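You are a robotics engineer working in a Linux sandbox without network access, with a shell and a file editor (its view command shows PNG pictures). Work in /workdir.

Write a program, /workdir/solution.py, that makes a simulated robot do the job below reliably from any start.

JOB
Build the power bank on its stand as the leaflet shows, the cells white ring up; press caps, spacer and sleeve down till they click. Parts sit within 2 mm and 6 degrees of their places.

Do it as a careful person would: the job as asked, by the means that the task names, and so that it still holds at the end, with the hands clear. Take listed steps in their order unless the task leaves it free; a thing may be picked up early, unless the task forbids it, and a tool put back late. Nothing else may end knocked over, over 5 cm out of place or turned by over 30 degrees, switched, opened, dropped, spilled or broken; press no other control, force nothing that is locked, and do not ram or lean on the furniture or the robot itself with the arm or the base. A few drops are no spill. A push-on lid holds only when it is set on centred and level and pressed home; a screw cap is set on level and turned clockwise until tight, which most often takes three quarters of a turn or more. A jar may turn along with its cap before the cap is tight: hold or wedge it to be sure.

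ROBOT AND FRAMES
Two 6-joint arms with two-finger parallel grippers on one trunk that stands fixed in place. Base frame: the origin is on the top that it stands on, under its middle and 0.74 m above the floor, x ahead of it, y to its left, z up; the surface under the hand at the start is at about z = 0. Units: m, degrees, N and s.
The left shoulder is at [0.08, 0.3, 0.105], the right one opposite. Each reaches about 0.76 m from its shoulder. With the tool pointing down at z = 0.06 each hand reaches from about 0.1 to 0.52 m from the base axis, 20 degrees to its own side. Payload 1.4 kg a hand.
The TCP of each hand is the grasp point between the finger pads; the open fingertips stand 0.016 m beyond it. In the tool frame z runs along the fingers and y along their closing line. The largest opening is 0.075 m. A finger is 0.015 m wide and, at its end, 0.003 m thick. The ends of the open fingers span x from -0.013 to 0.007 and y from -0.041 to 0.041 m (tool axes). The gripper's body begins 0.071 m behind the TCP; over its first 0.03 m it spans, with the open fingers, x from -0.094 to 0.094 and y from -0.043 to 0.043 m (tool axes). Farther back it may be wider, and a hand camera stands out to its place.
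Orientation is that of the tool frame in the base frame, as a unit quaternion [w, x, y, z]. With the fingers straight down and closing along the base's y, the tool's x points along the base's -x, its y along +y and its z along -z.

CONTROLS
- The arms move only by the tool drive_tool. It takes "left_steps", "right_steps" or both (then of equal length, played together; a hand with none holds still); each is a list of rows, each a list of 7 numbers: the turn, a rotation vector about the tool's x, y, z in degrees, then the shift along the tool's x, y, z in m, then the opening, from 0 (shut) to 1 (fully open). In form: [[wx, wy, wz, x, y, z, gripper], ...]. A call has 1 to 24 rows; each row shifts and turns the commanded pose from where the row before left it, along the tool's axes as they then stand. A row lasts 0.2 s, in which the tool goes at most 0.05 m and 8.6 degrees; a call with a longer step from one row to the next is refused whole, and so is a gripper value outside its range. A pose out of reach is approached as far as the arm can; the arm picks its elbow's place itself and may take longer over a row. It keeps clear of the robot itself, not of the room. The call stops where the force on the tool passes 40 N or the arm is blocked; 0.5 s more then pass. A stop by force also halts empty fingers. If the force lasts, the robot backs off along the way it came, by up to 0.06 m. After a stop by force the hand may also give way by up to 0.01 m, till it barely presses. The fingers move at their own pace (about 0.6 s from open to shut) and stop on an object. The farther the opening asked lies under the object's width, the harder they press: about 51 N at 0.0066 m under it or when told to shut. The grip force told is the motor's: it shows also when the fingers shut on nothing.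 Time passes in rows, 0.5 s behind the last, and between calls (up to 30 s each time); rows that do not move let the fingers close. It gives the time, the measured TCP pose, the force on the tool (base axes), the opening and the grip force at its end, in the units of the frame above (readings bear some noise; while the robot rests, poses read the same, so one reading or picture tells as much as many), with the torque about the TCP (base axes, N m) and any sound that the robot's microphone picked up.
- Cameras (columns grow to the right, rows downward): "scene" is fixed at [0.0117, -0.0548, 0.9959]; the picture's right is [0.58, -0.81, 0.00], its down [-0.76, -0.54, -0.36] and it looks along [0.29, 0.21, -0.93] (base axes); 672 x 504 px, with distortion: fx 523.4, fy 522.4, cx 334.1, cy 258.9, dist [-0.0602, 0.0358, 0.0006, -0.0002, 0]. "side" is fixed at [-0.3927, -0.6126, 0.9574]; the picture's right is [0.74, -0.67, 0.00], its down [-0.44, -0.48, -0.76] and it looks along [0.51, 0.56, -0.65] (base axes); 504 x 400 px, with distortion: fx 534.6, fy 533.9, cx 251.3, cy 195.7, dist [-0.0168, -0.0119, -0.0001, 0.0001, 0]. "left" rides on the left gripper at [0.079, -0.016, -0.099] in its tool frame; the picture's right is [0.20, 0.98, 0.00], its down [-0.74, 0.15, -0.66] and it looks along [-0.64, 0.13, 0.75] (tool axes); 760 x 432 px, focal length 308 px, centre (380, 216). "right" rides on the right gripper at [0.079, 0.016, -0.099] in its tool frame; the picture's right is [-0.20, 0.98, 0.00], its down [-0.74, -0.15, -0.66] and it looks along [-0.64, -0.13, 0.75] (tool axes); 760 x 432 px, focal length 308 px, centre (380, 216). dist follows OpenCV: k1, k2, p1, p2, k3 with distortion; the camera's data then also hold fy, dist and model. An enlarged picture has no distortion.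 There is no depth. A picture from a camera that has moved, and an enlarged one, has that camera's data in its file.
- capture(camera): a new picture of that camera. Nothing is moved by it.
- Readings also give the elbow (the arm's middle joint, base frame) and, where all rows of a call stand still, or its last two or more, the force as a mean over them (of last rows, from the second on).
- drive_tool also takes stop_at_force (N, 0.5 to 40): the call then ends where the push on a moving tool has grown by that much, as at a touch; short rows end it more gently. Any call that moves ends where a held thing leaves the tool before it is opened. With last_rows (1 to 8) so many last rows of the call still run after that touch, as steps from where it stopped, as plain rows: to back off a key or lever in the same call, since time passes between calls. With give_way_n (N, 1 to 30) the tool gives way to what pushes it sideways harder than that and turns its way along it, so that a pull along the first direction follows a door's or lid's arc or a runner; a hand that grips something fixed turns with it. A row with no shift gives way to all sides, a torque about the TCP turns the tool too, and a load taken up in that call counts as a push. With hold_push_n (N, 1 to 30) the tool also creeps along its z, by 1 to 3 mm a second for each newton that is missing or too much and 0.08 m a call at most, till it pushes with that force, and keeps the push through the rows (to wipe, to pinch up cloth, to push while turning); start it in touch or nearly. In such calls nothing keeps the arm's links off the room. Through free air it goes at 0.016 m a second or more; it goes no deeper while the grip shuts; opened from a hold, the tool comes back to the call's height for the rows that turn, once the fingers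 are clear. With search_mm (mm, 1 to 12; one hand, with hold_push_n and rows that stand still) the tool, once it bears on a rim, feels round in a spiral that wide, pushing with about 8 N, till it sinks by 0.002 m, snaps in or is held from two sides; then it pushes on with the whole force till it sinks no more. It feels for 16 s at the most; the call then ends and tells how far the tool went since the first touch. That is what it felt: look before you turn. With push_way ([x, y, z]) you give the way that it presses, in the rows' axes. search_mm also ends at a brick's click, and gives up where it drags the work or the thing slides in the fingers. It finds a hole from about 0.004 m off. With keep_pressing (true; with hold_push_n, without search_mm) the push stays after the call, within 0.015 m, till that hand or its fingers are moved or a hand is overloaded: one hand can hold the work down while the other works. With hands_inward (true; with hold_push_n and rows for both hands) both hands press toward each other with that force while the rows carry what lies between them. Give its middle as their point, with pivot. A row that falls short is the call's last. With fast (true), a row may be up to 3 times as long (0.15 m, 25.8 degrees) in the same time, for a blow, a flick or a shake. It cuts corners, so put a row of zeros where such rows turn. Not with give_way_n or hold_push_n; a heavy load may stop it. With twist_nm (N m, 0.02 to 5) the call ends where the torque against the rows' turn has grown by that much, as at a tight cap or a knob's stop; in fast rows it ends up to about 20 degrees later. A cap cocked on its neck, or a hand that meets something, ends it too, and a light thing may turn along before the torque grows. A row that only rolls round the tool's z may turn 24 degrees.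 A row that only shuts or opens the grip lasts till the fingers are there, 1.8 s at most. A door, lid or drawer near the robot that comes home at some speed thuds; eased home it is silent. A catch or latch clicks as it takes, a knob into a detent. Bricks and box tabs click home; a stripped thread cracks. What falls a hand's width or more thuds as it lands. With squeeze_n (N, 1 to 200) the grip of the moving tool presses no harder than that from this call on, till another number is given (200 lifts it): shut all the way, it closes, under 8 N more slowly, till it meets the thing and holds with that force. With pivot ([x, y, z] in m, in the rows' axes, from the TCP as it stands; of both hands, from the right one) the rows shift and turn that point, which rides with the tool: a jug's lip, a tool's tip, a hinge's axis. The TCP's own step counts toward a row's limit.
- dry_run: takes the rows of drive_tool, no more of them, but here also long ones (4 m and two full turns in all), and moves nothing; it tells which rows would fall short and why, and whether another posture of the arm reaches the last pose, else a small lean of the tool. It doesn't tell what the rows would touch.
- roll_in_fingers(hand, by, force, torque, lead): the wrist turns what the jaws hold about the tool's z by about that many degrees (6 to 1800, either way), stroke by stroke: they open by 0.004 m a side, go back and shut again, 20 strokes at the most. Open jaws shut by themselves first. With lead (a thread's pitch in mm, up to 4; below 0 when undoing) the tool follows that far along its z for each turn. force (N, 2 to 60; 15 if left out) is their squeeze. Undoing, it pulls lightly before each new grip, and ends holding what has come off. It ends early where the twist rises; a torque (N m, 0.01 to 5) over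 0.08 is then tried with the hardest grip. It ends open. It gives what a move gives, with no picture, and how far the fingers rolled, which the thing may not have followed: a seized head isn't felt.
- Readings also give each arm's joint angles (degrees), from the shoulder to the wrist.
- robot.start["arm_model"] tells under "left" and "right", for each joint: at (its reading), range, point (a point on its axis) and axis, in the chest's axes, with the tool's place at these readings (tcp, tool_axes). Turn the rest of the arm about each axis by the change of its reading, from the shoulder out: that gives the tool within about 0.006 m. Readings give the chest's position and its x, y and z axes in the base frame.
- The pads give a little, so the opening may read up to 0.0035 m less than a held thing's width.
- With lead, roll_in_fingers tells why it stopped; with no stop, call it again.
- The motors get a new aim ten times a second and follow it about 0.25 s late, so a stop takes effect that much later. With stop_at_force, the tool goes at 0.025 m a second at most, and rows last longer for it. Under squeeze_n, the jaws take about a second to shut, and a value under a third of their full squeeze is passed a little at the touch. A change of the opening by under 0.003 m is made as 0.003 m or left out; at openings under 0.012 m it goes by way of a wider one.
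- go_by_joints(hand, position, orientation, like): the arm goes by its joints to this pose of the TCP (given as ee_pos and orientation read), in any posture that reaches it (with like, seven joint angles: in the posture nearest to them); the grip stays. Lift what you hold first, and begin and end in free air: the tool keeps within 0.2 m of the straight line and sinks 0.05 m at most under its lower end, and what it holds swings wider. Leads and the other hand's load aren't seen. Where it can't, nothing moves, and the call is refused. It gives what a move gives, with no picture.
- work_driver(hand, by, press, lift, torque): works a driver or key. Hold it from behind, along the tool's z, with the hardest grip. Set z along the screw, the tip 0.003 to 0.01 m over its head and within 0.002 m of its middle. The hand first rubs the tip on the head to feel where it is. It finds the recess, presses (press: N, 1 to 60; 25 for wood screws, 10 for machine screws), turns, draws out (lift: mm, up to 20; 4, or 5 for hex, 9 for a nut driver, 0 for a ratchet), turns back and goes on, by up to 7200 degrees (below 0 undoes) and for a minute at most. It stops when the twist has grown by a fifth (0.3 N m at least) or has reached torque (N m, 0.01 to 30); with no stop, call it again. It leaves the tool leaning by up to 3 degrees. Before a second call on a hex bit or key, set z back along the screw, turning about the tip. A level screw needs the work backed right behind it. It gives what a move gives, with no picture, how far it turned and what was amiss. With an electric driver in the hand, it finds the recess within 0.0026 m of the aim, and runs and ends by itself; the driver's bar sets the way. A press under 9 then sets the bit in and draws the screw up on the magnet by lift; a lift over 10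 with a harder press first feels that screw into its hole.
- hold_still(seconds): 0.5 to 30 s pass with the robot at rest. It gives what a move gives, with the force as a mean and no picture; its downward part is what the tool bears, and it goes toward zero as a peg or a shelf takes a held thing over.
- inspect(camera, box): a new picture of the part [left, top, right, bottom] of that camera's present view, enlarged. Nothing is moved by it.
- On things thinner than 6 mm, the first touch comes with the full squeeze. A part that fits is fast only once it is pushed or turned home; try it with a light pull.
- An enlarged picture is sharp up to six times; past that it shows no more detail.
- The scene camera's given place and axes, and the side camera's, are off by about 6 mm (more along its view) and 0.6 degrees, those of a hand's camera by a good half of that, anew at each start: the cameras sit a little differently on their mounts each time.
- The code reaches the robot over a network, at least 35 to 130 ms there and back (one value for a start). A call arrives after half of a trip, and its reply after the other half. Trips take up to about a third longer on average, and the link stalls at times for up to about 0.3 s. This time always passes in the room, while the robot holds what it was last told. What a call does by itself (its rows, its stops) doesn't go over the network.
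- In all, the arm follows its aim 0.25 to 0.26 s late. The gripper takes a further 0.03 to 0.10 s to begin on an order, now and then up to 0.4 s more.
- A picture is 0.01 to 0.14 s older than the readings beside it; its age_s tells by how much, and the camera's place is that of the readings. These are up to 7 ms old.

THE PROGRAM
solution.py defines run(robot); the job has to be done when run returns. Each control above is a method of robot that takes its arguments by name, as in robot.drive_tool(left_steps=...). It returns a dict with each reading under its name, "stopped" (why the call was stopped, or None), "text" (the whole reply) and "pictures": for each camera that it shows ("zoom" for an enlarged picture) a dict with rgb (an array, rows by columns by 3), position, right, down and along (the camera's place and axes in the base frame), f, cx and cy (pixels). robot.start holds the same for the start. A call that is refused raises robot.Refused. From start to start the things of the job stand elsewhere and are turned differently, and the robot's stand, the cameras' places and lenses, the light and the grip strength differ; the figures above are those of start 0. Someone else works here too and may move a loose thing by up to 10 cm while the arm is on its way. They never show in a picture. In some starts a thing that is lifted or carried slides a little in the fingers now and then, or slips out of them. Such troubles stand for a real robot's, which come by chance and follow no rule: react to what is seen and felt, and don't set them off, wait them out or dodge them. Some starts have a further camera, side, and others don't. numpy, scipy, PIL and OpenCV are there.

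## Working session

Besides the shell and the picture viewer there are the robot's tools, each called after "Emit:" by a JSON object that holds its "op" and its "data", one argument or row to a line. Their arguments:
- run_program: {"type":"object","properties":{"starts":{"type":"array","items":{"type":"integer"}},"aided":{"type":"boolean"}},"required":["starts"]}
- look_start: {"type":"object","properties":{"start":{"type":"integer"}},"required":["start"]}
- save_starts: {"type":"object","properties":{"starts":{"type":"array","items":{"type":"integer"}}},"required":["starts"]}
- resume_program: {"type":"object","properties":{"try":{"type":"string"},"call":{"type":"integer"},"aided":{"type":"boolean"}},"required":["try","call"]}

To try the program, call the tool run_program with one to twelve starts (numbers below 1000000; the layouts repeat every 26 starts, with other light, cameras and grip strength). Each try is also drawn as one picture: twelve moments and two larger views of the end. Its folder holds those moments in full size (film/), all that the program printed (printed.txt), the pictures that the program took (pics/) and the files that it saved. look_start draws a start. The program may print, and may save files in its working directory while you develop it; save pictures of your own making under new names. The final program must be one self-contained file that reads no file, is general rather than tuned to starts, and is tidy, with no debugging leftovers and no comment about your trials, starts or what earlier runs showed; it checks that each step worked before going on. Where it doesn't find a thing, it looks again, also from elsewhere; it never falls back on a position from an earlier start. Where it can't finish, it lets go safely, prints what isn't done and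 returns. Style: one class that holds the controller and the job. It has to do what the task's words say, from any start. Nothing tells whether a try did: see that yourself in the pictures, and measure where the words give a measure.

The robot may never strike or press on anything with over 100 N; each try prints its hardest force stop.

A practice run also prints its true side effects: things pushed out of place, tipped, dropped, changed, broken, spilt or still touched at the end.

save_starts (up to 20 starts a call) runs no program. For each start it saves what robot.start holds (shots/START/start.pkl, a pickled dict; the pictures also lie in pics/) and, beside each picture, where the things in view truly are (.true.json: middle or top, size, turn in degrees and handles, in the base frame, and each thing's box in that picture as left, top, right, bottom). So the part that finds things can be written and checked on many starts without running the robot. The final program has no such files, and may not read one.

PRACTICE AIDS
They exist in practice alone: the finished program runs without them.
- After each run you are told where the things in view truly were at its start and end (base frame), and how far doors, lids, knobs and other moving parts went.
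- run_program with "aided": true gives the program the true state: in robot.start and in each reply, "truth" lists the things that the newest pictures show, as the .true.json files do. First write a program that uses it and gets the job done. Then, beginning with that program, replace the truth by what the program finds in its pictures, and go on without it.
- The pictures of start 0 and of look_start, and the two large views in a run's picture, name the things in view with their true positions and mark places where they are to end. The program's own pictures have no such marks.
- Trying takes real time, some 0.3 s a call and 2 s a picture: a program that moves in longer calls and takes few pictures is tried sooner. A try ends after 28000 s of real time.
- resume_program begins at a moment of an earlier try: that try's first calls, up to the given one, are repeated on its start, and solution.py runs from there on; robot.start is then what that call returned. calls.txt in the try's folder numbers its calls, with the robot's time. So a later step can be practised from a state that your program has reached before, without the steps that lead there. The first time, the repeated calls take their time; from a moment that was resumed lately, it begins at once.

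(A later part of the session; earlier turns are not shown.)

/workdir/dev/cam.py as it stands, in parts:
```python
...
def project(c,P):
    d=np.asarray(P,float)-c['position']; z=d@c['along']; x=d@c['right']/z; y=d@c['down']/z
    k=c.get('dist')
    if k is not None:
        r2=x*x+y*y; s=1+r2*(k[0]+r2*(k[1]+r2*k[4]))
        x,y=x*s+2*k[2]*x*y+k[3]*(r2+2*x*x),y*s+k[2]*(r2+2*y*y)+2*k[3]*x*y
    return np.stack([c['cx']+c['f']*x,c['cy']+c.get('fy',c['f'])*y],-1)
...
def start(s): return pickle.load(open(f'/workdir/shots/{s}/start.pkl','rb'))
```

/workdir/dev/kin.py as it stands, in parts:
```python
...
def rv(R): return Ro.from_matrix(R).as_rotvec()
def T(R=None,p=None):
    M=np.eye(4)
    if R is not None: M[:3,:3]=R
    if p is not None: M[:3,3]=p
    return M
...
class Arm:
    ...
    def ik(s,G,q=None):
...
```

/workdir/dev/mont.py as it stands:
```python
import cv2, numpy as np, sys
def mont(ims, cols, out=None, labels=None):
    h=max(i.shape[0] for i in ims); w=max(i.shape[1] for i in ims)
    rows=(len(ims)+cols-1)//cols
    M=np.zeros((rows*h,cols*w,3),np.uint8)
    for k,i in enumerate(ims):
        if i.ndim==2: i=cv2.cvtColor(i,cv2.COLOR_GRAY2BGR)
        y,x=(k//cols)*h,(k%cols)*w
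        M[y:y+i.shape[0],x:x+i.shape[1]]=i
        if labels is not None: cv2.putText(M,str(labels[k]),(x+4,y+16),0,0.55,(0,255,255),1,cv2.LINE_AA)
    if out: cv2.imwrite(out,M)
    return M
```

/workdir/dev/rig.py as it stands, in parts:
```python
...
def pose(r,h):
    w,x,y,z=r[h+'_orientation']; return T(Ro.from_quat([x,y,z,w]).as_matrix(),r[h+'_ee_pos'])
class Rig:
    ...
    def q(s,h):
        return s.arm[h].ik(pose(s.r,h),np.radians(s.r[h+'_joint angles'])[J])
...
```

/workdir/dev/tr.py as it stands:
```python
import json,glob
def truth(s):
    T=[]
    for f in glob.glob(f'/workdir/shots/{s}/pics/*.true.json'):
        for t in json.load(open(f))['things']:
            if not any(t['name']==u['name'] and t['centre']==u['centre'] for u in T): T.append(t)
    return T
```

View /workdir/v/a.png

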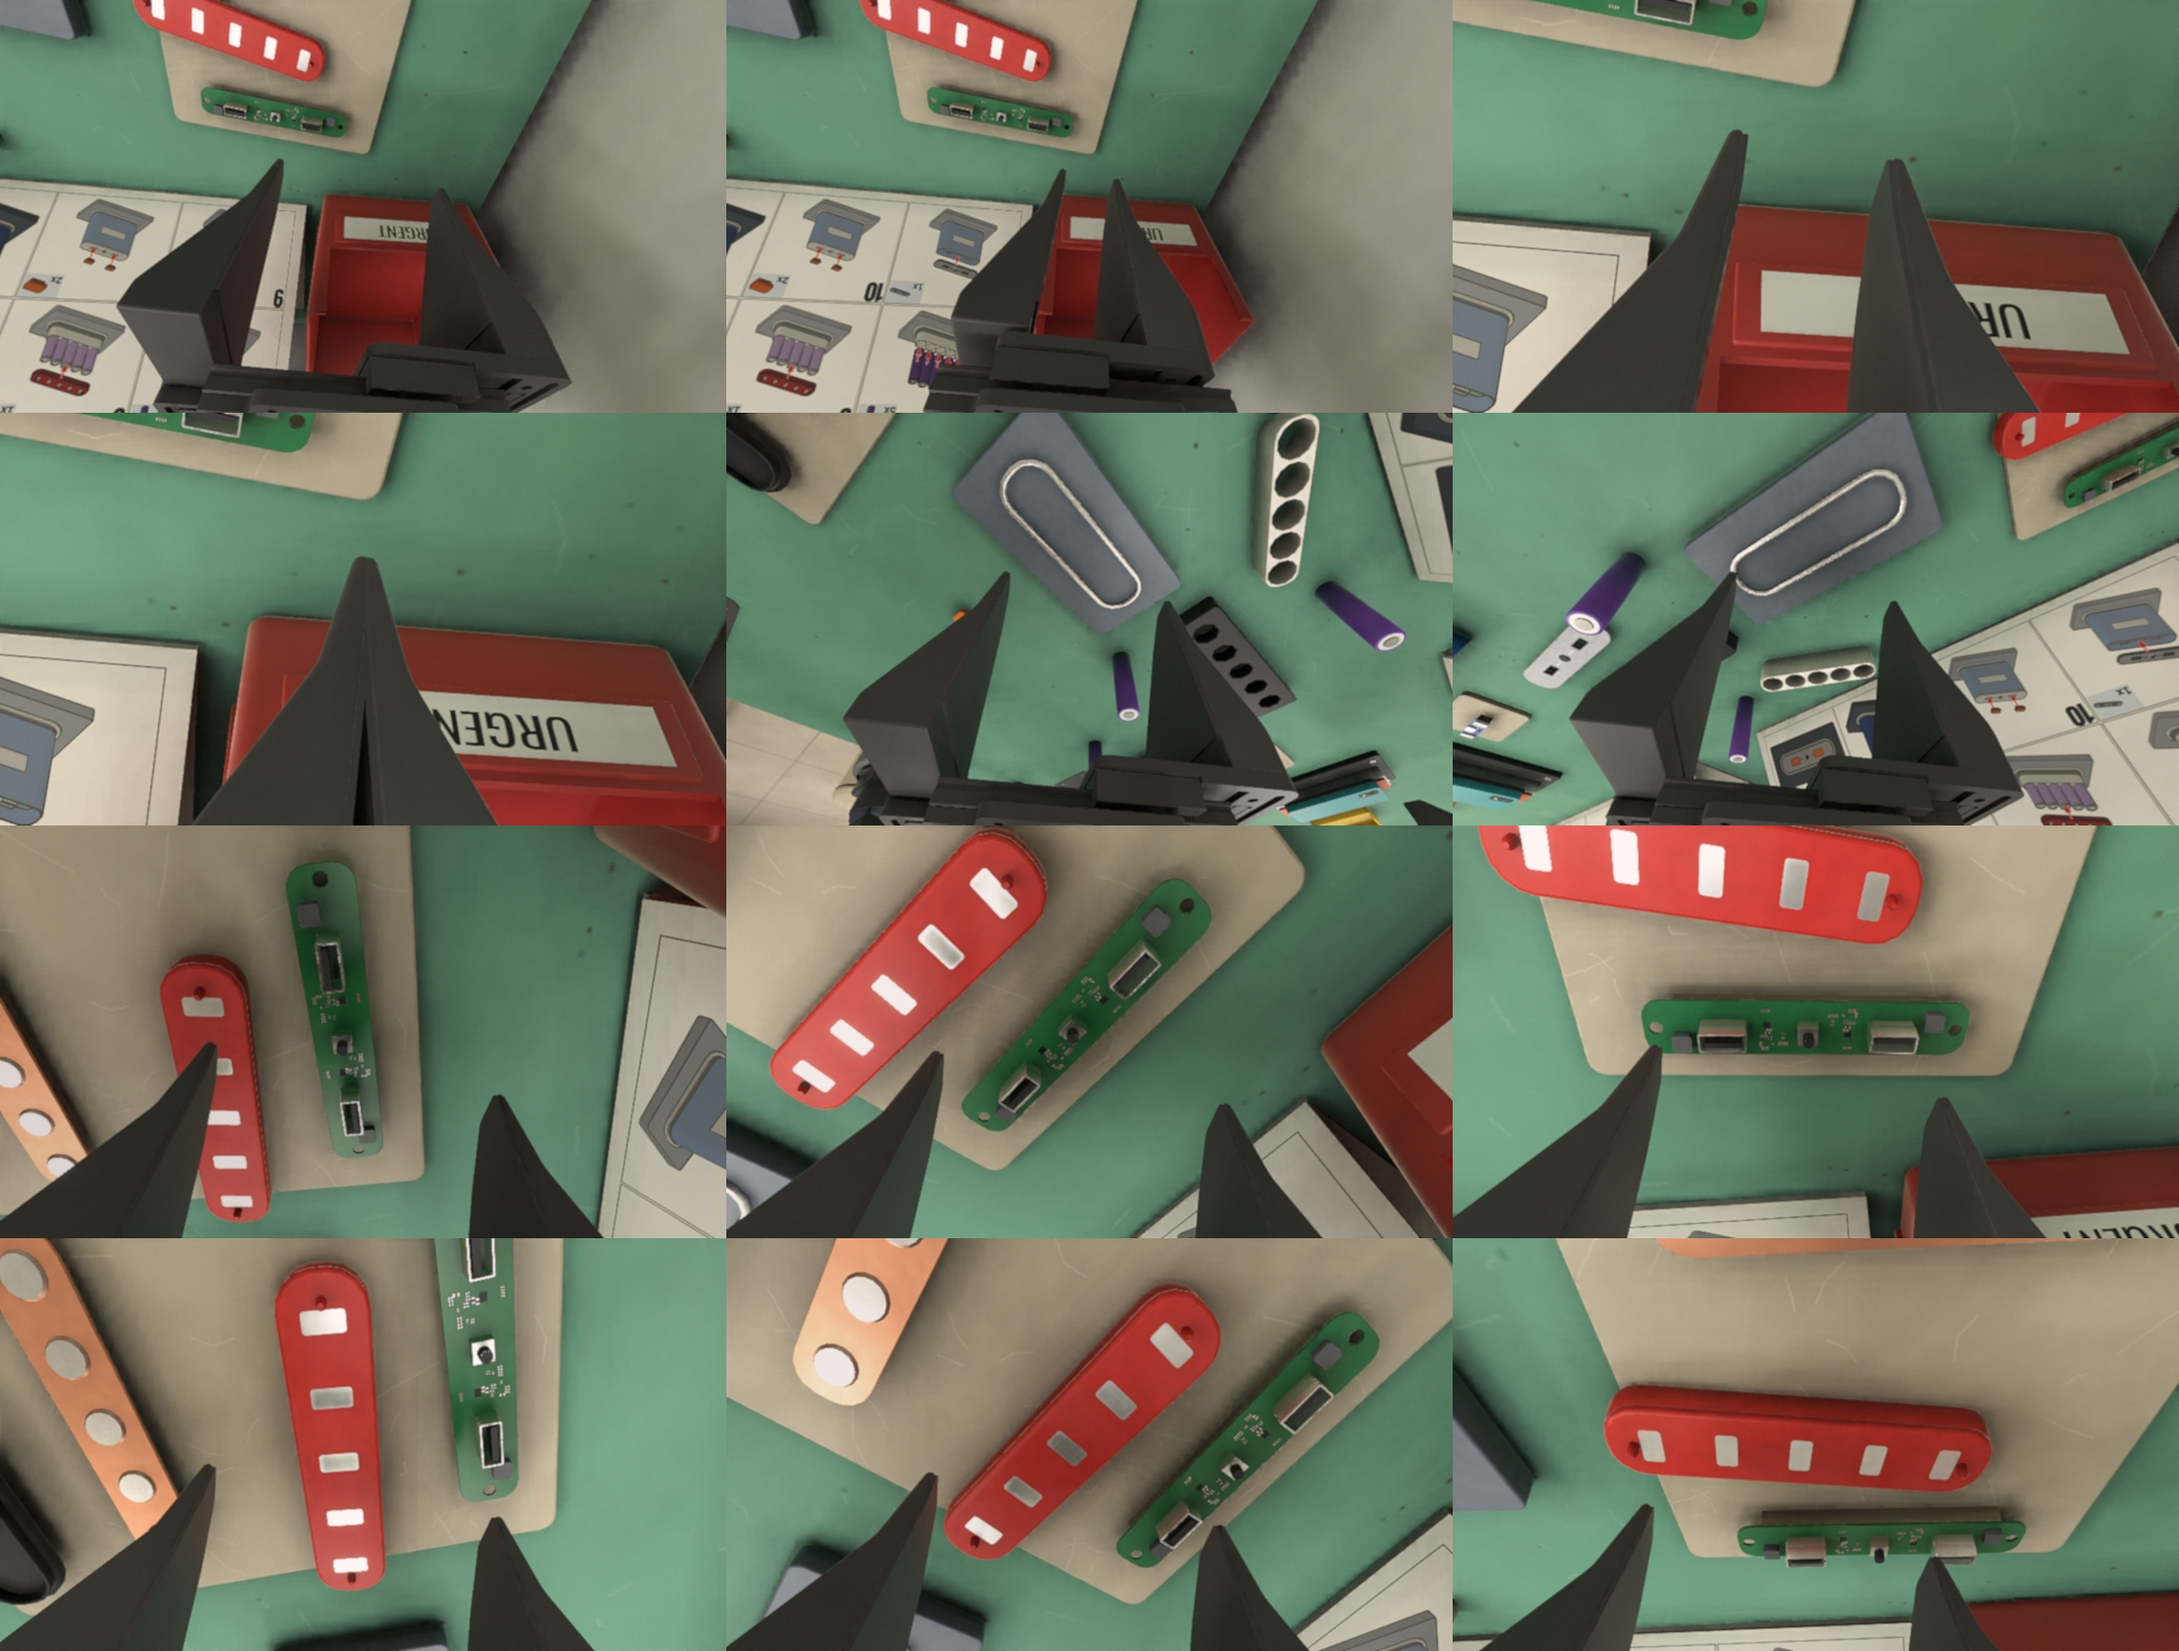

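View /workdir/v/b.png

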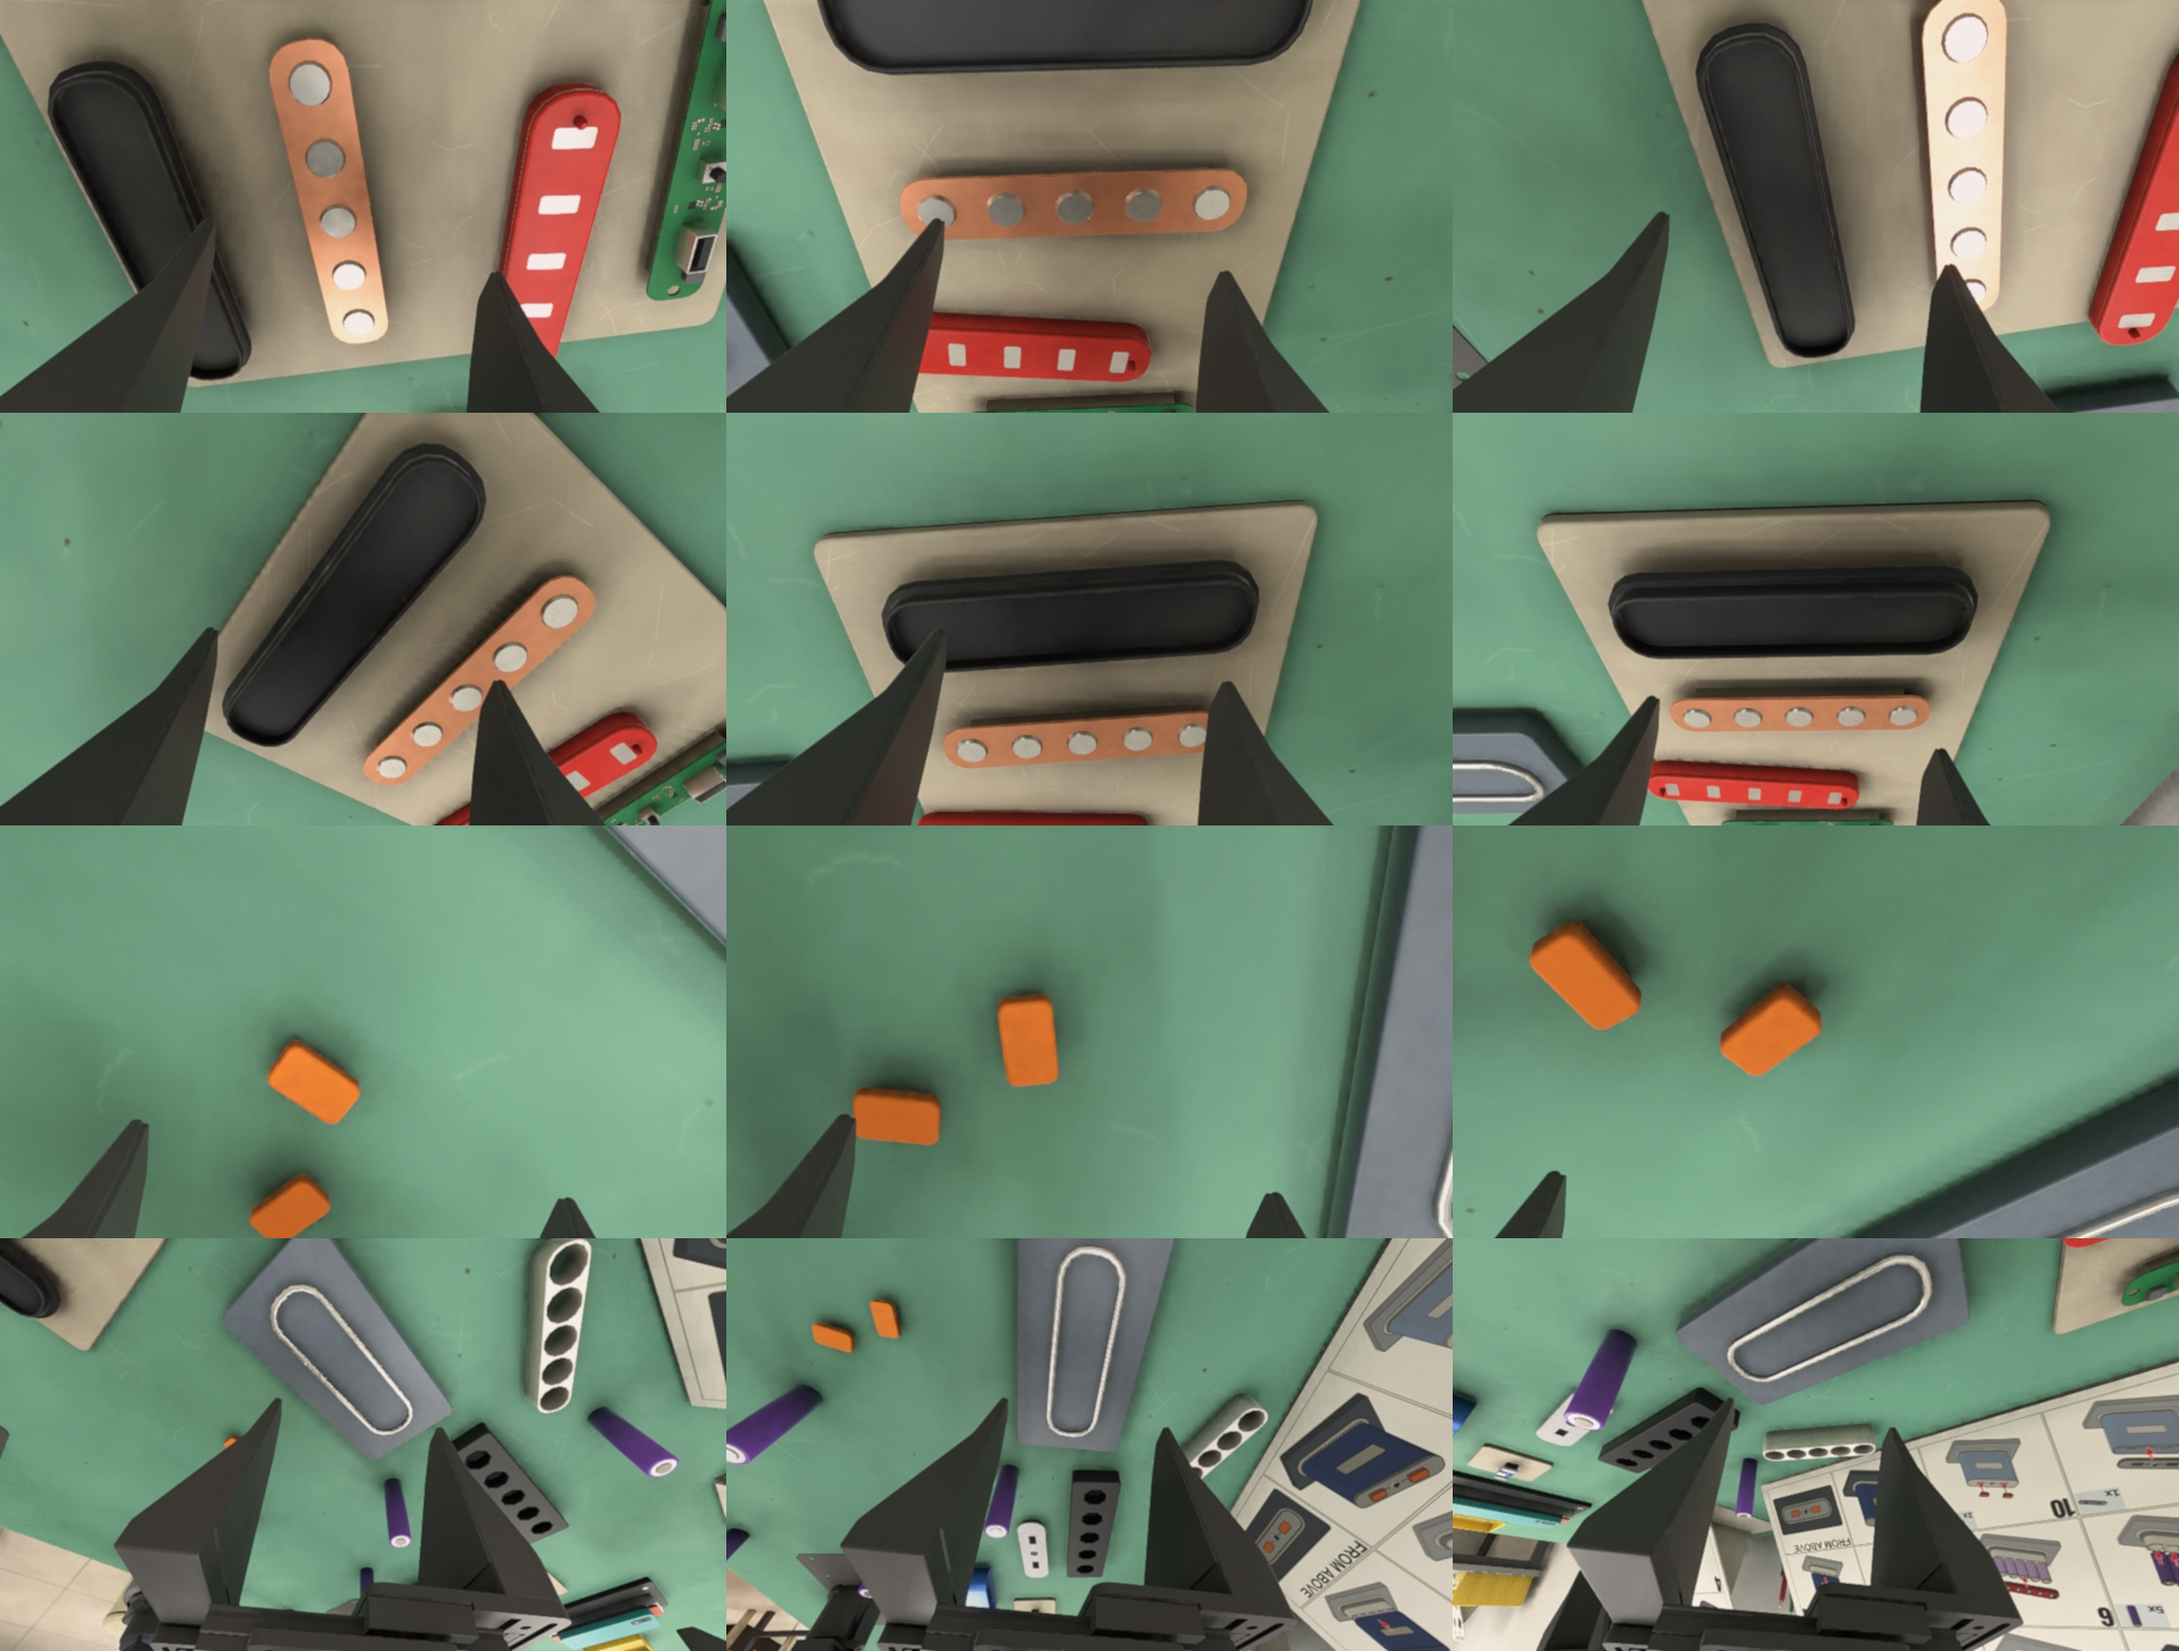

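View /workdir/v/c.png

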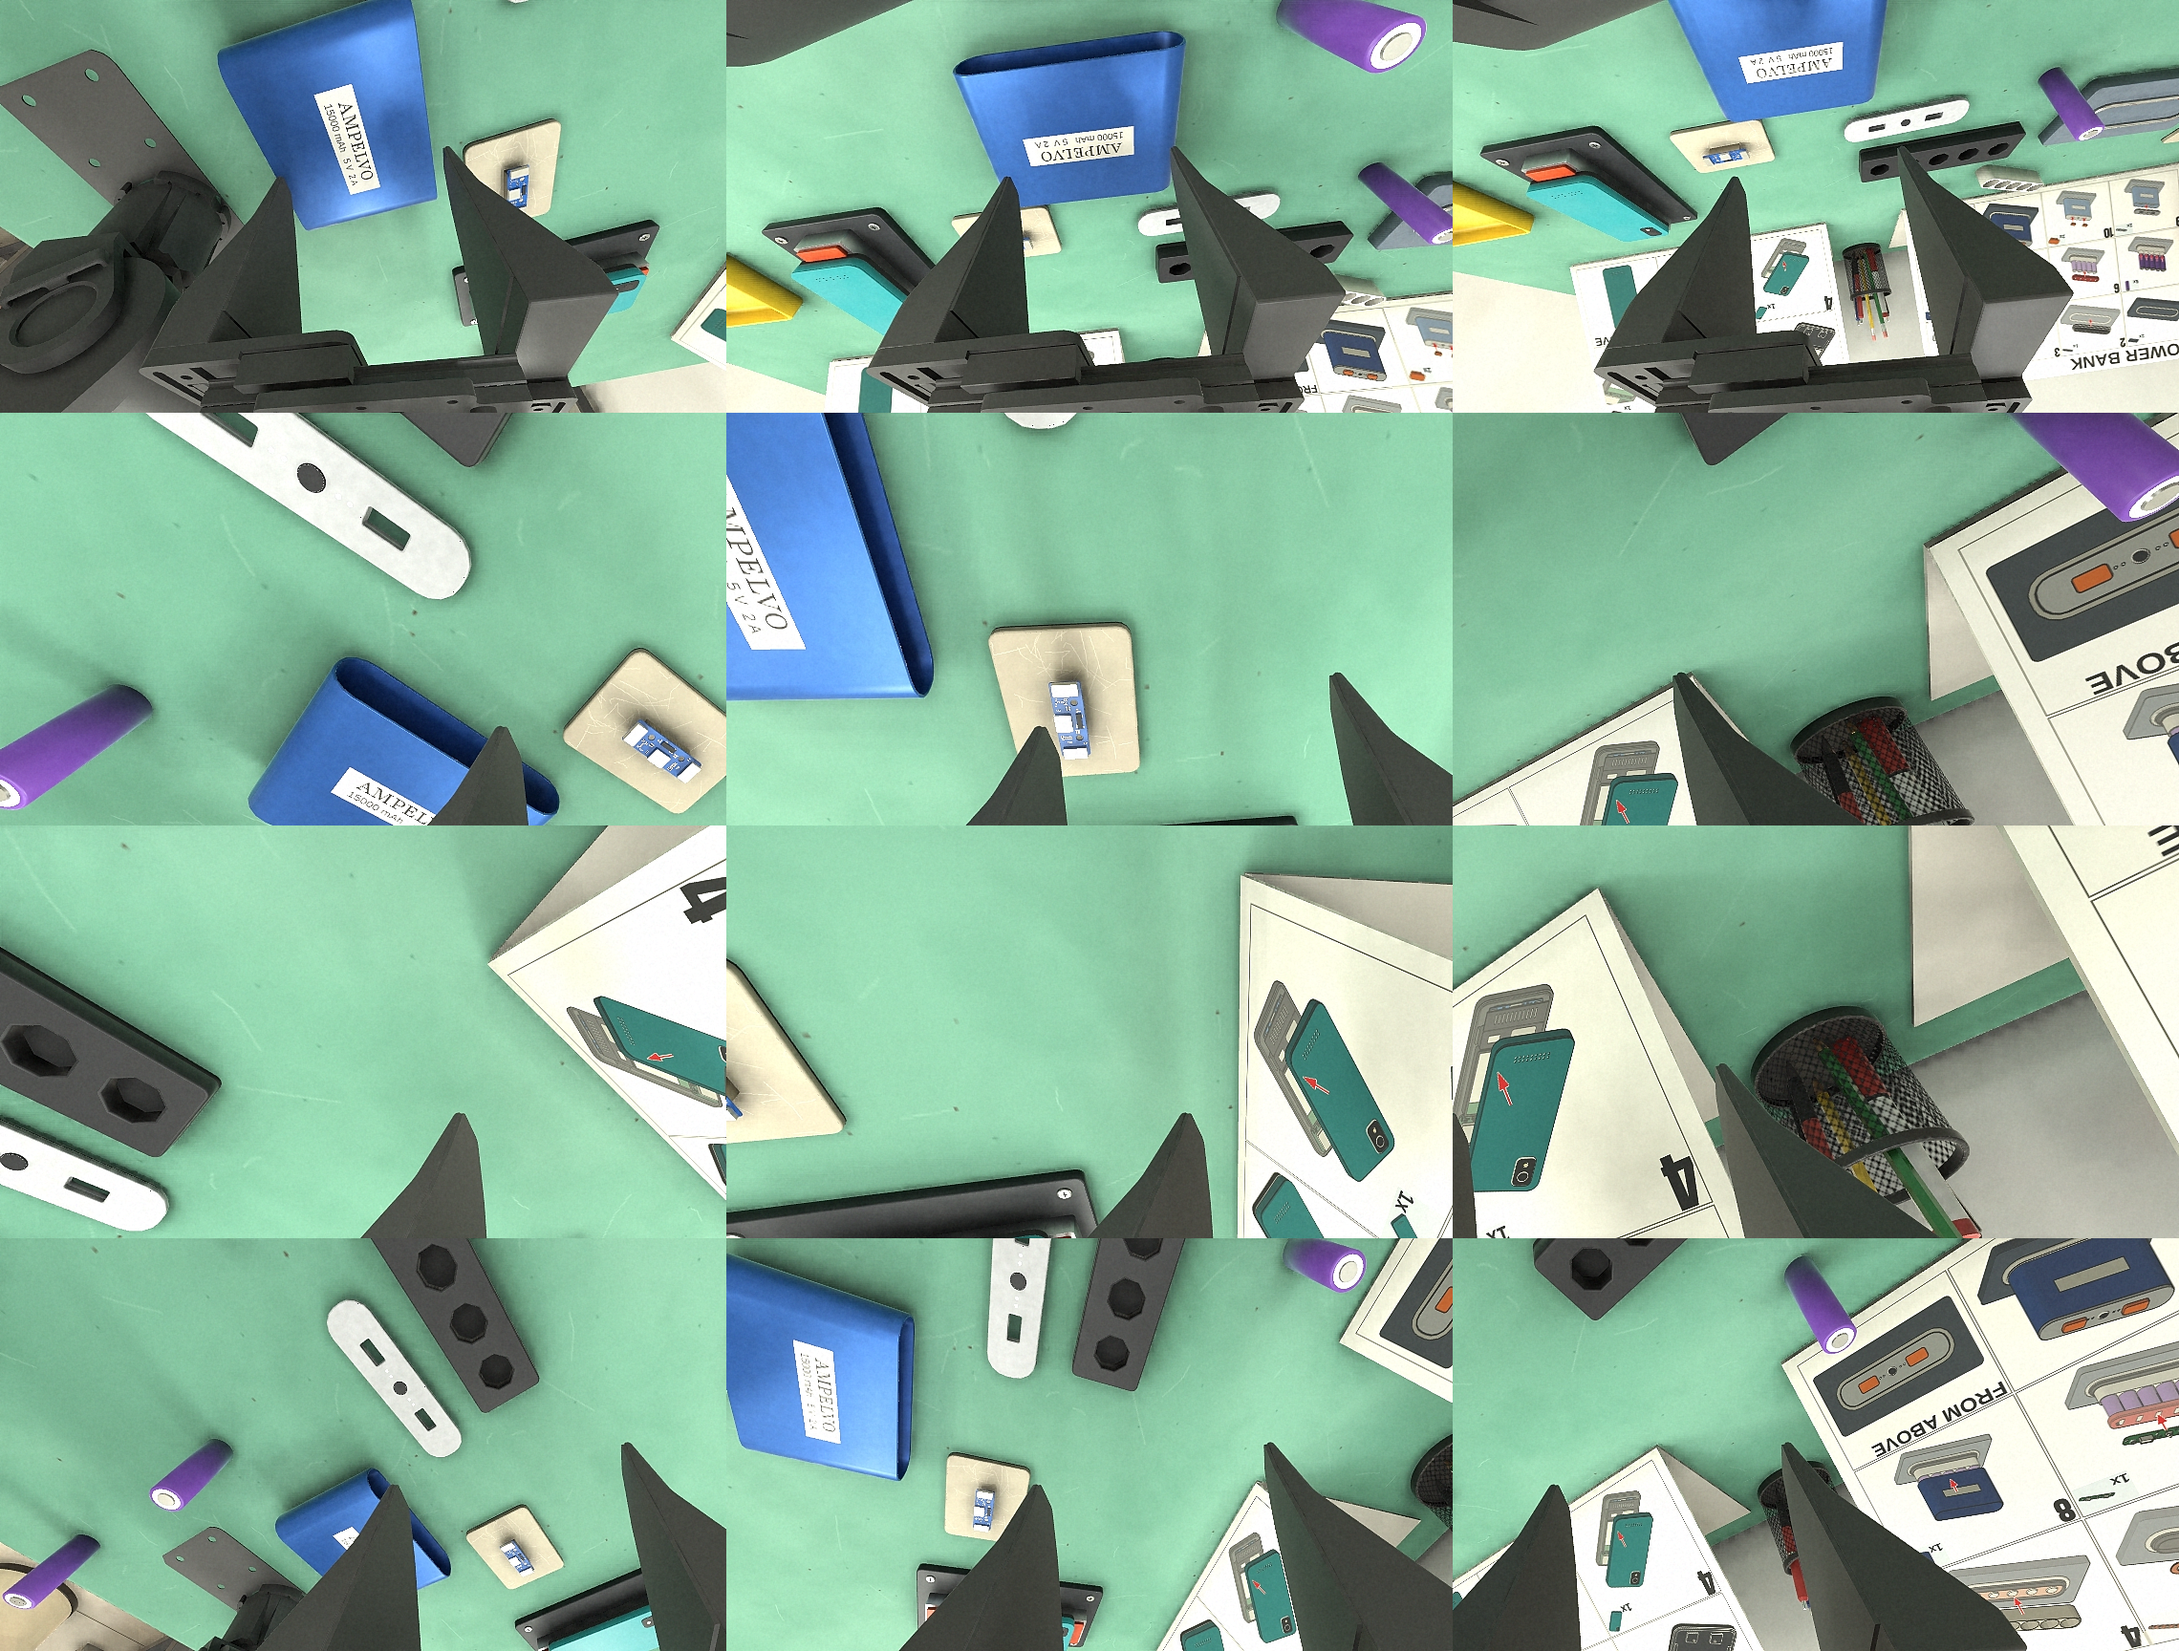

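```bash
cd /workdir; cat > /tmp/a.py <<'E'
import sys; sys.path.insert(0,'dev')
from rig import *
L=pickle.load(open('runs/008_start8/log.pkl','rb'))
st=pickle.load(open('shots/8/start.pkl','rb')); A={h:Arm(st,h) for h in('left','right')}
n=0
for l in L:
    if l[0]=='move' and l[1]=='right':
        n+=1
        if 4<n<22:
            M=pose(l[3],'right'); print(n,l[2][:3,3],(M[:3,3]-l[2][:3,3])*1e3,np.degrees(rv(M[:3,:3]@l[2][:3,:3].T)).round(1),l[3]['right_joint angles'],[x for x in l[3]['text'].split('\n') if not x.startswith(('left','right_','chest','clock','right joints'))])
print()
last=None
for l in L:
    if l[0]=='move' and l[1]=='left': last=l
    if l[0]=='pic' and l[2].startswith('hys'):
        j=int(l[2][3]); q=A['left'].ik(pose(last[3],'left'),np.radians(last[3]['left_joint angles'])[J]); qc=A['left'].ik(last[2],q)
        if n!=-j-1: print('\nj',j,end=': '); n=-j-1; q00=qc[j]
        print('%.1f>%.2f'%(np.degrees(qc[j]-q00),np.degrees(q[j]-q00)),end=' ')
E
python3 /tmp/a.py
```

```text
5 [ 0.193 -0.277  0.11 ] [-1.3 -0.4  3.2] [-0.   0.3 -0.3] [9.6, -35.8, 0.0, 131.0, 70.1, 89.9, 0.1] []
6 [ 0.193 -0.277  0.11 ] [ 0.4  2.2 -1. ] [ 0.2 -0.5  1.2] [-8.4, -31.5, 0.0, 130.9, 80.1, 89.7, 80.7] []
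7 [ 0.193 -0.277  0.06 ] [-0.5  1.6  2.7] [ 0.3 -0.   0.5] [-8.7, -31.0, 0.0, 141.3, 69.8, 89.7, 81.0] []
8 [ 0.193 -0.277  0.11 ] [-0.1  1.5 -3.9] [ 0.3 -0.2  0.5] [-8.7, -31.5, 0.0, 131.6, 79.7, 89.7, 81.0] []
9 [ 0.193 -0.277  0.11 ] [-6.      0.5    -3.0999] [ 0.4  1.2 -1.4] [-2.4, -23.9, 0.0, 127.7, 77.5, 89.7, 39.2] []
10 [ 0.193 -0.277  0.06 ] [-0.1  0.   4.2] [ 0.4 -0.  -0.8] [-2.3, -22.7, 0.0, 136.6, 66.1, 89.7, 38.7] []
11 [ 0.193 -0.277  0.11 ] [ 1.     -0.4    -4.8999] [ 0.3  0.2 -0.7] [-2.4, -23.1, 0.0, 127.5, 75.9, 89.7, 38.4] []
12 [ 0.193 -0.277  0.11 ] [-6.1 -0.4 -2.3] [ 0.2  0.7 -1.2] [9.5, -21.4, 0.0, 125.9, 76.2, 89.6, 0.9] []
13 [ 0.193 -0.277  0.06 ] [-2.3  0.7 15.5] [ 0.3  0.3 -0.8] [9.7, -20.4, 0.0, 132.5, 68.1, 89.7, 0.6] ["right hand out of reach, approached as far as the arm can: row 2 (row 2: the arm would meet the robot's body; short by 0.011 m and 0.0 degrees)"]
14 [ 0.193 -0.277  0.11 ] [-0.1  0.3  8.2] [ 0.3  0.  -0.6] [9.5, -20.7, 0.0, 123.0, 77.7, 89.7, 0.3] []
15 [ 0.193 -0.277  0.11 ] [-1.5 -1.  14.1] [-0.1  0.2 -0.3] [9.7, -40.5, 0.0, 130.6, 70.2, 90.2, 0.1] []
16 [ 0.193 -0.277  0.06 ] [-2.1 -0.7 58.8] [-0.3  0.6 -0.1] [9.9, -40.6, 0.0, 131.9, 69.2, 90.2, 0.1] ["right hand out of reach, approached as far as the arm can: row 1 (row 1: the arm would meet the robot's body; short by 0.02 m and 0.0 degrees)"]
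17 [ 0.193 -0.277  0.11 ] [ 1.1 -0.6 53.8] [ 0.  -0.5 -0.4] [9.5, -37.9, 0.0, 120.5, 76.9, 90.1, 0.0] []
18 [ 0.193 -0.277  0.11 ] [-1.     -1.3999 51.0003] [ 1.2 -1.8 -5.4] [19.6, -24.0, 0.0, 114.8, 87.0, 89.6, -34.8] ['right hand out of reach, approached as far as the arm can: row 12 (row 12: joint 4 at its end (1 is at the shoulder); short by 0.002 m and 5.0 degrees)']
19 [ 0.193 -0.277  0.06 ] [-0.2 -0.9 56. ] [ 0.9 -1.1 -5. ] [19.8, -24.4, 0.0, 125.5, 77.6, 89.6, -35.0] []
20 [ 0.193 -0.277  0.11 ] [ 0.6    -0.8999 51.4003] [ 1.2 -2.1 -4.9] [19.7, -23.9, 0.0, 114.6, 86.9, 89.6, -35.1] []
21 [ 0.193 -0.277  0.11 ] [ 2.2    -2.6    52.0001] [  1.7  -1.2 -48.5] [20.4, -24.0, 0.0, 114.7, 87.2, 89.6, -41.0] ['right hand out of reach, approached as far as the arm can: row 3 (row 3: joint 4 at its end (1 is at the shoulder); short by 0.002 m and 4.0 degrees)']


j 0: 0.0>0.28 0.5>0.45 1.0>0.90 1.5>1.38 2.0>1.89 1.5>1.78 1.0>1.53 0.5>1.09 0.0>0.63 -0.5>0.15 -1.0>-0.31 -1.5>-0.73 -2.0>-1.26 -2.5>-1.75 -2.0>-1.66 -1.5>-1.45 -1.0>-1.20 -0.5>-0.66 
j 1: 0.0>-1.88 0.5>-0.92 1.0>-0.83 1.5>-0.20 2.0>-0.21 1.5>-0.21 1.0>-0.17 0.5>-0.23 -0.0>-0.23 -0.5>-0.28 -1.0>-0.28 -1.5>-0.30 -2.0>-0.85 -2.5>-1.43 -2.0>-1.39 -1.5>-1.46 -1.0>-1.40 -0.5>-1.47 
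j 2: 0.0>-5.44 0.5>-5.34 1.0>-3.90 1.5>-3.81 2.0>-3.19 1.5>-3.31 1.0>-3.21 0.5>-3.42 -0.0>-3.93 -0.5>-4.93 -1.0>-5.16 -1.5>-5.91 -2.0>-6.24 -2.5>-7.07 -2.0>-7.17 -1.5>-6.81 -1.0>-6.00 -0.5>-5.86 
j 3: 0.0>4.94 0.8>5.62 1.5>6.79 2.3>7.31 3.0>8.08 2.3>8.10 1.5>7.28 0.8>6.95 0.0>6.34 -0.7>5.75 -1.5>4.27 -2.2>4.17 -3.0>3.33 -3.7>2.00 -3.0>2.45 -2.2>2.98 -1.5>3.39 -0.7>4.65 
j 4: 0.0>-0.73 0.8>-0.22 1.5>0.67 2.3>1.50 3.0>2.30 2.3>2.23 1.5>2.14 0.8>1.43 0.0>0.77 -0.8>-0.29 -1.5>-0.70 -2.3>-1.85 -3.0>-2.17 -3.8>-3.32 -3.0>-3.16 -2.3>-2.74 -1.5>-2.33 -0.8>-1.44 
j 5: 0.0>-0.59 0.7>-0.07 1.5>0.59 2.3>1.22 3.0>2.11 2.3>2.09 1.5>1.62 0.7>0.92 -0.0>0.17 -0.8>-0.63 -1.5>-1.32 -2.3>-2.11 -3.0>-2.79 -3.8>-3.50 -3.0>-3.48 -2.3>-3.38 -1.5>-2.22 -0.8>-1.43 
```

```bash
cd /workdir
mkdir -p src; cat > src/a_geom.py <<'E'
"""Builds the power bank on its stand with two soft, camera-guided arms."""
import itertools

import cv2
import numpy as np
from scipy.spatial import ConvexHull
from scipy.spatial.transform import Rotation

MM = 1e-3
DEG = np.pi / 180
EX, EY, EZ = np.eye(3)


# ---------------------------------------------------------------- rigid motions

def rot(v):
    """Rotation matrix of a rotation vector."""
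    return cv2.Rodrigues(np.asarray(v, float))[0]


def rotvec(R):
    return Rotation.from_matrix(R).as_rotvec()


def frame(R=None, p=None):
    X = np.eye(4)
    if R is not None:
        X[:3, :3] = R
    if p is not None:
        X[:3, 3] = p
    return X


def shift(x=0.0, y=0.0, z=0.0):
    return frame(p=(x, y, z))


def turn(axis, angle):
    return frame(rot(axis * angle))


def flat(x, y, z, yaw):
    return frame(rot(EZ * yaw), (x, y, z))


def inv(X):
    return frame(X[:3, :3].T, -X[:3, :3].T @ X[:3, 3])


def apply(X, points):
    return np.asarray(points) @ X[:3, :3].T + X[:3, 3]


def nudge(X, d):
    """X shifted by d[:3] and turned by d[3:], both along its own axes."""
    return X @ frame(rot(d[3:]), d[:3])


def offset(A, B):
    """The d for which nudge(A, d) is B."""
    D = inv(A) @ B
    return np.r_[D[:3, 3], rotvec(D[:3, :3])]


def yaw_of(X):
    return np.arctan2(X[1, 0], X[0, 0])


def tilt_of(X):
    return np.arccos(np.clip(X[2, 2], -1, 1))


def unit(v):
    return v / np.maximum(np.linalg.norm(v, axis=-1, keepdims=True), 1e-12)


# ---------------------------------------------------------------- shapes (given in mm)

def rounded(length, width, radius, z, x=0.0, y=0.0, steps=4):
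    """Level outline of a rectangle with rounded corners."""
    points = []
    for k, (sx, sy) in enumerate(((1, 1), (-1, 1), (-1, -1), (1, -1))):
        a = (k + np.linspace(0, 1, steps + 1)) * np.pi / 2
        points.append(np.c_[x + sx * (length / 2 - radius) + radius * np.cos(a),
                            y + sy * (width / 2 - radius) + radius * np.sin(a), np.full(len(a), z)])
    return np.vstack(points) * MM


def disc(radius, z, x=0.0, y=0.0, steps=20, phase=0.0):
    a = (np.arange(steps) + phase) * 2 * np.pi / steps
    return np.c_[x + radius * np.cos(a), y + radius * np.sin(a), np.full(steps, z)] * MM


def slab(length, width, radius, z0, z1, bevel=0.0, x=0.0, y=0.0, steps=4):
    """Corner points of an upright prism whose upper and lower edges are bevelled."""
    rings = [(0, z0 + bevel), (0, z1 - bevel)]
    if bevel:
        rings += [(0.3 * bevel, z0 + 0.3 * bevel), (0.3 * bevel, z1 - 0.3 * bevel), (bevel, z0), (bevel, z1)]
    return np.vstack([rounded(length - 2 * d, width - 2 * d, max(radius - d, 0.01), z, x, y, steps)
                      for d, z in rings])


def planes(points):
    """Bounding planes (outward normal, offset) of the convex hull of the points."""
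    return np.unique(ConvexHull(points, qhull_options='QJ').equations.round(6), axis=0)


def moved_planes(X, eq):
    n = eq[:, :3] @ X[:3, :3].T
    return np.c_[n, eq[:, 3] - n @ X[:3, 3]]


def hidden(eye, points, eq, margin):
    """Which points lie behind or in a convex body, grown by the margin, as seen from the eye."""
    start = eq[:, :3] @ eye + eq[:, 3] - margin
    rate = (points - eye) @ eq[:, :3].T
    t = -start / np.where(np.abs(rate) < 1e-12, 1e-12, rate)
    enter = np.where(rate < 0, t, 0).max(axis=1)
    leave = np.where(rate >= 0, t, 1).min(axis=1)
    return enter < np.minimum(leave, 1)
E
cat > dev/fit0.py <<'E'
# first edge fitter, for measuring shapes
import sys; sys.path.insert(0,'/workdir/src')
from a_geom import *
import pickle
np.set_printoptions(precision=3,suppress=True,linewidth=200)
def view(c):
    R=Rotation.from_matrix(np.c_[c['right'],c['down'],c['along']]).as_matrix()
    return dict(img=c['rgb'].astype(np.float32),X=frame(R,c['position']),f=c['f'],cx=c['cx']-.5,cy=c['cy']-.5)
def pix(v,P): return P[...,:2]/P[...,2:]*v['f']+[v['cx'],v['cy']]
def samples(v,X,feats,step=5):
    """X cam<-obj. feats: list of (kind,points,weights). returns index triples"""
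    out=[]
    for fi,(kind,pts,w) in enumerate(feats):
        C=apply(X,pts); u=pix(v,C)
        if kind=='hull': idx=cv2.convexHull(u.astype(np.float32),returnPoints=False)[:,0]
        else: idx=np.arange(len(pts))
        a,b=idx,np.roll(idx,-1); ua,ub=u[a],u[b]
        sg=np.sign(np.sum(ua[:,0]*ub[:,1]-ua[:,1]*ub[:,0]))
        d=ub-ua; ln=np.linalg.norm(d,axis=1); cum=np.r_[0,np.cumsum(ln)]
        n=max(8,int(cum[-1]/step)); s=(np.arange(n)+.5)*cum[-1]/n
        k=np.searchsorted(cum,s)-1; t=(s-cum[k])/ln[k]
        za,zb=C[a[k],2],C[b[k],2]; t=t*za/(t*za+(1-t)*zb)
        nr=sg*np.c_[d[k,1],-d[k,0]]/ln[k,None]
        out.append(np.c_[np.full(n,fi),a[k],b[k],t,nr])
    return np.vstack(out)
def pts_of(S,feats):
    off=np.r_[0,np.cumsum([len(f[1]) for f in feats])]; A=np.vstack([f[1] for f in feats])
    o=off[S[:,0].astype(int)]; return A[o+S[:,1].astype(int)]*(1-S[:,3:4])+A[o+S[:,2].astype(int)]*S[:,3:4]
def search(v,u,n,W,R,minq=4):
    k=np.arange(-R-2,R+3); t=np.c_[-n[:,1],n[:,0]]
    prof=0
    for s in (-1.5,0,1.5):
        m=(u[:,None]+k[None,:,None]*n[:,None]+s*t[:,None]).astype(np.float32)
        prof=prof+cv2.remap(v['img'],m[...,0],m[...,1],cv2.INTER_LINEAR,borderMode=cv2.BORDER_REPLICATE)/3
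    g=(prof[:,:-4]+2*prof[:,1:-3]-2*prof[:,3:-1]-prof[:,4:])/6
    e=np.where(np.any(W!=0,axis=1)[:,None],np.einsum('ijk,ik->ij',g,W),np.linalg.norm(g,axis=2))
    kk=k[2:-2]; sc=e*np.exp(-.5*(kk/(R*.8))**2); sc[:,0]=sc[:,-1]=-1
    sc[:,1:-1][(e[:,1:-1]<e[:,:-2])|(e[:,1:-1]<e[:,2:])]=-1
    j=np.clip(sc.argmax(1),1,len(kk)-2); i=np.arange(len(u)); a,b,c=e[i,j-1],e[i,j],e[i,j+1]
    d=kk[j]+np.clip(.5*(a-c)/np.minimum(a-2*b+c,-1e-6),-.5,.5)
    H,Wd=v['img'].shape[:2]
    ok=(sc[i,j]>0)&(b>minq)&(u[:,0]>3)&(u[:,0]<Wd-4)&(u[:,1]>3)&(u[:,1]<H-4)
    return d,ok
def fingermask(v,u):
    m=u.astype(np.float32)[:,None]
    if 'fm' not in v: return np.zeros(len(u),bool)
    return cv2.remap(v['fm'],m[...,0],m[...,1],cv2.INTER_NEAREST)[:,0]>0
def measure(v,X,feats,R,step=5,occ=()):
    S=samples(v,X,feats,step); P=pts_of(S,feats); u=pix(v,apply(X,P)); n=S[:,4:6]
    W=np.array([f[2] for f in feats],float)[S[:,0].astype(int)]
    d,ok=search(v,u,n,W,R); ok&=~fingermask(v,u)
    eye=inv(X)[:3,3]
    for eq,which in occ: ok&=~(hidden(eye,P,eq,.0003)&np.isin(S[:,0],which))
    return S[ok],(u+d[:,None]*n)[ok],len(S)
def coarse(v,X,feats,R,yaws=(0,)):
    sm=cv2.GaussianBlur(v['img'],(0,0),2); gx=cv2.Sobel(sm,-1,1,0)/8; gy=cv2.Sobel(sm,-1,0,1)/8; H,Wd=sm.shape[:2]; best=None
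    for y in yaws:
      for sc in (.94,1,1.06):
        X1=X@turn(EZ,y); X1[:3,3]*=sc
        S=samples(v,X1,feats,12); u=pix(v,apply(X1,pts_of(S,feats))); n=S[:,4:6]; W=np.array([f[2] for f in feats],float)[S[:,0].astype(int)]
        d=np.stack(np.meshgrid(np.arange(-R,R+1,3),np.arange(-R,R+1,3)),-1).reshape(-1,2)
        m=np.round(u[:,None]+d[None]).astype(int); x=np.clip(m[...,0],0,Wd-1); yy=np.clip(m[...,1],0,H-1)
        g=-(gx[yy,x]*n[:,None,:1]+gy[yy,x]*n[:,None,1:])
        e=np.where(np.any(W!=0,axis=1)[:,None],np.einsum('ijk,ik->ij',g,W),np.linalg.norm(g,axis=2))
        s=np.clip(e,-2,4).mean(0); k=s.argmax()
        if best is None or s[k]>best[0]: best=(s[k],X1,d[k])
    _,X1,d=best; c=pix(v,X1[:3,3]); r0=unit(X1[:3,3]); r1=unit(np.r_[(c+d-[v['cx'],v['cy']])/v['f'],1])
    return frame(rot(np.cross(r0,r1)))@X1
def fit(v,X,feats,Rs=(10,6,4,3,3),occ=(),prior=(.02,.15)):
    X0=X.copy(); Wp=1/np.repeat(prior,3)
    for R in Rs:
        S,m,N=measure(v,X,feats,R,occ=occ); P=pts_of(S,feats); n=S[:,4:6]
        for it in range(4):
            C=apply(X,P); r=np.sum((m-pix(v,C))*n,1)
            g=np.c_[n,-np.sum(n*C[:,:2],1)/C[:,2]]*v['f']/C[:,2:]@X[:3,:3]
            Jc=np.c_[g,np.cross(P,g)]; w=1/(1+(r/max(R/5,.5))**2)**2/4
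            A=Jc.T@(Jc*w[:,None])+np.diag(Wp**2); X=nudge(X,np.linalg.solve(A,Jc.T@(w*r)+Wp**2*offset(X,X0)))
    return X,np.mean(np.abs(r)<1)*len(r)/N,np.sqrt(np.sum(w*r*r)/w.sum()),np.sqrt(np.diag(np.linalg.inv(A)))
def draw(v,X,feats,k=1,im=None,col=(0,255,255)):
    if im is None: im=cv2.resize(v['img'].astype(np.uint8)[...,::-1],None,fx=k,fy=k,interpolation=cv2.INTER_CUBIC)
    S=samples(v,X,feats,4); u=(pix(v,apply(X,pts_of(S,feats)))+.5)*k-.5
    for p in np.round(u).astype(int):
        if 0<=p[0]<im.shape[1] and 0<=p[1]<im.shape[0]: im[p[1],p[0]]=col
    return im
def crop(v,X,im,half,k=1):
    c=((pix(v,X[:3,3]))*k).astype(int); return cv2.getRectSubPix(im,(2*half[0],2*half[1]),(float(c[0]),float(c[1])))
E
cat > /tmp/a.py <<'E'
import sys; sys.path.insert(0,'dev')
from fit0 import *
from mont import mont
# metric top views from scene zooms
import json,glob
fs=sorted(glob.glob('runs/006_start8/pics/*zoom.json'))
from tr import truth
Tr=truth(8); seen=[]; 
for t in Tr:
    if t['name'] not in [s['name'] for s in seen]: seen.append(t)
ims=[]
for f in fs[:11]:
    c=json.load(open(f)); c={k:np.array(x) if isinstance(x,list) else x for k,x in c.items()}; c['rgb']=cv2.imread(f.replace('json','png'))[...,::-1]; v=view(c)
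    t=min(Tr,key=lambda t:np.linalg.norm(pix(v,apply(inv(v['X']),t['centre']))-[336,253]))
    if t['name'][:4] in('long','blue','purp','oran'): continue
    X=inv(v['X'])@flat(*t['centre'][:2],t['foot_top_z'][1]-.002,t['yaw']*DEG)
    gx,gy=np.meshgrid(np.arange(-80,80,1/6),np.arange(-26,26,1/6)); u=pix(v,apply(X,np.stack([gx,gy,gx*0],-1)*MM)).astype(np.float32)
    im=cv2.remap(c['rgb'],u[...,0],u[...,1],cv2.INTER_CUBIC)[...,::-1].copy()
    if t['name'].startswith('black'): im=np.clip(im*2.5,0,255).astype(np.uint8)
    im[::60,::6]=(0,255,255); im[::6,::60]=(0,255,255); ims.append(im)
mont(ims,2,'v/a.png')
E
python3 /tmp/a.py
```

```text
(no output)
```

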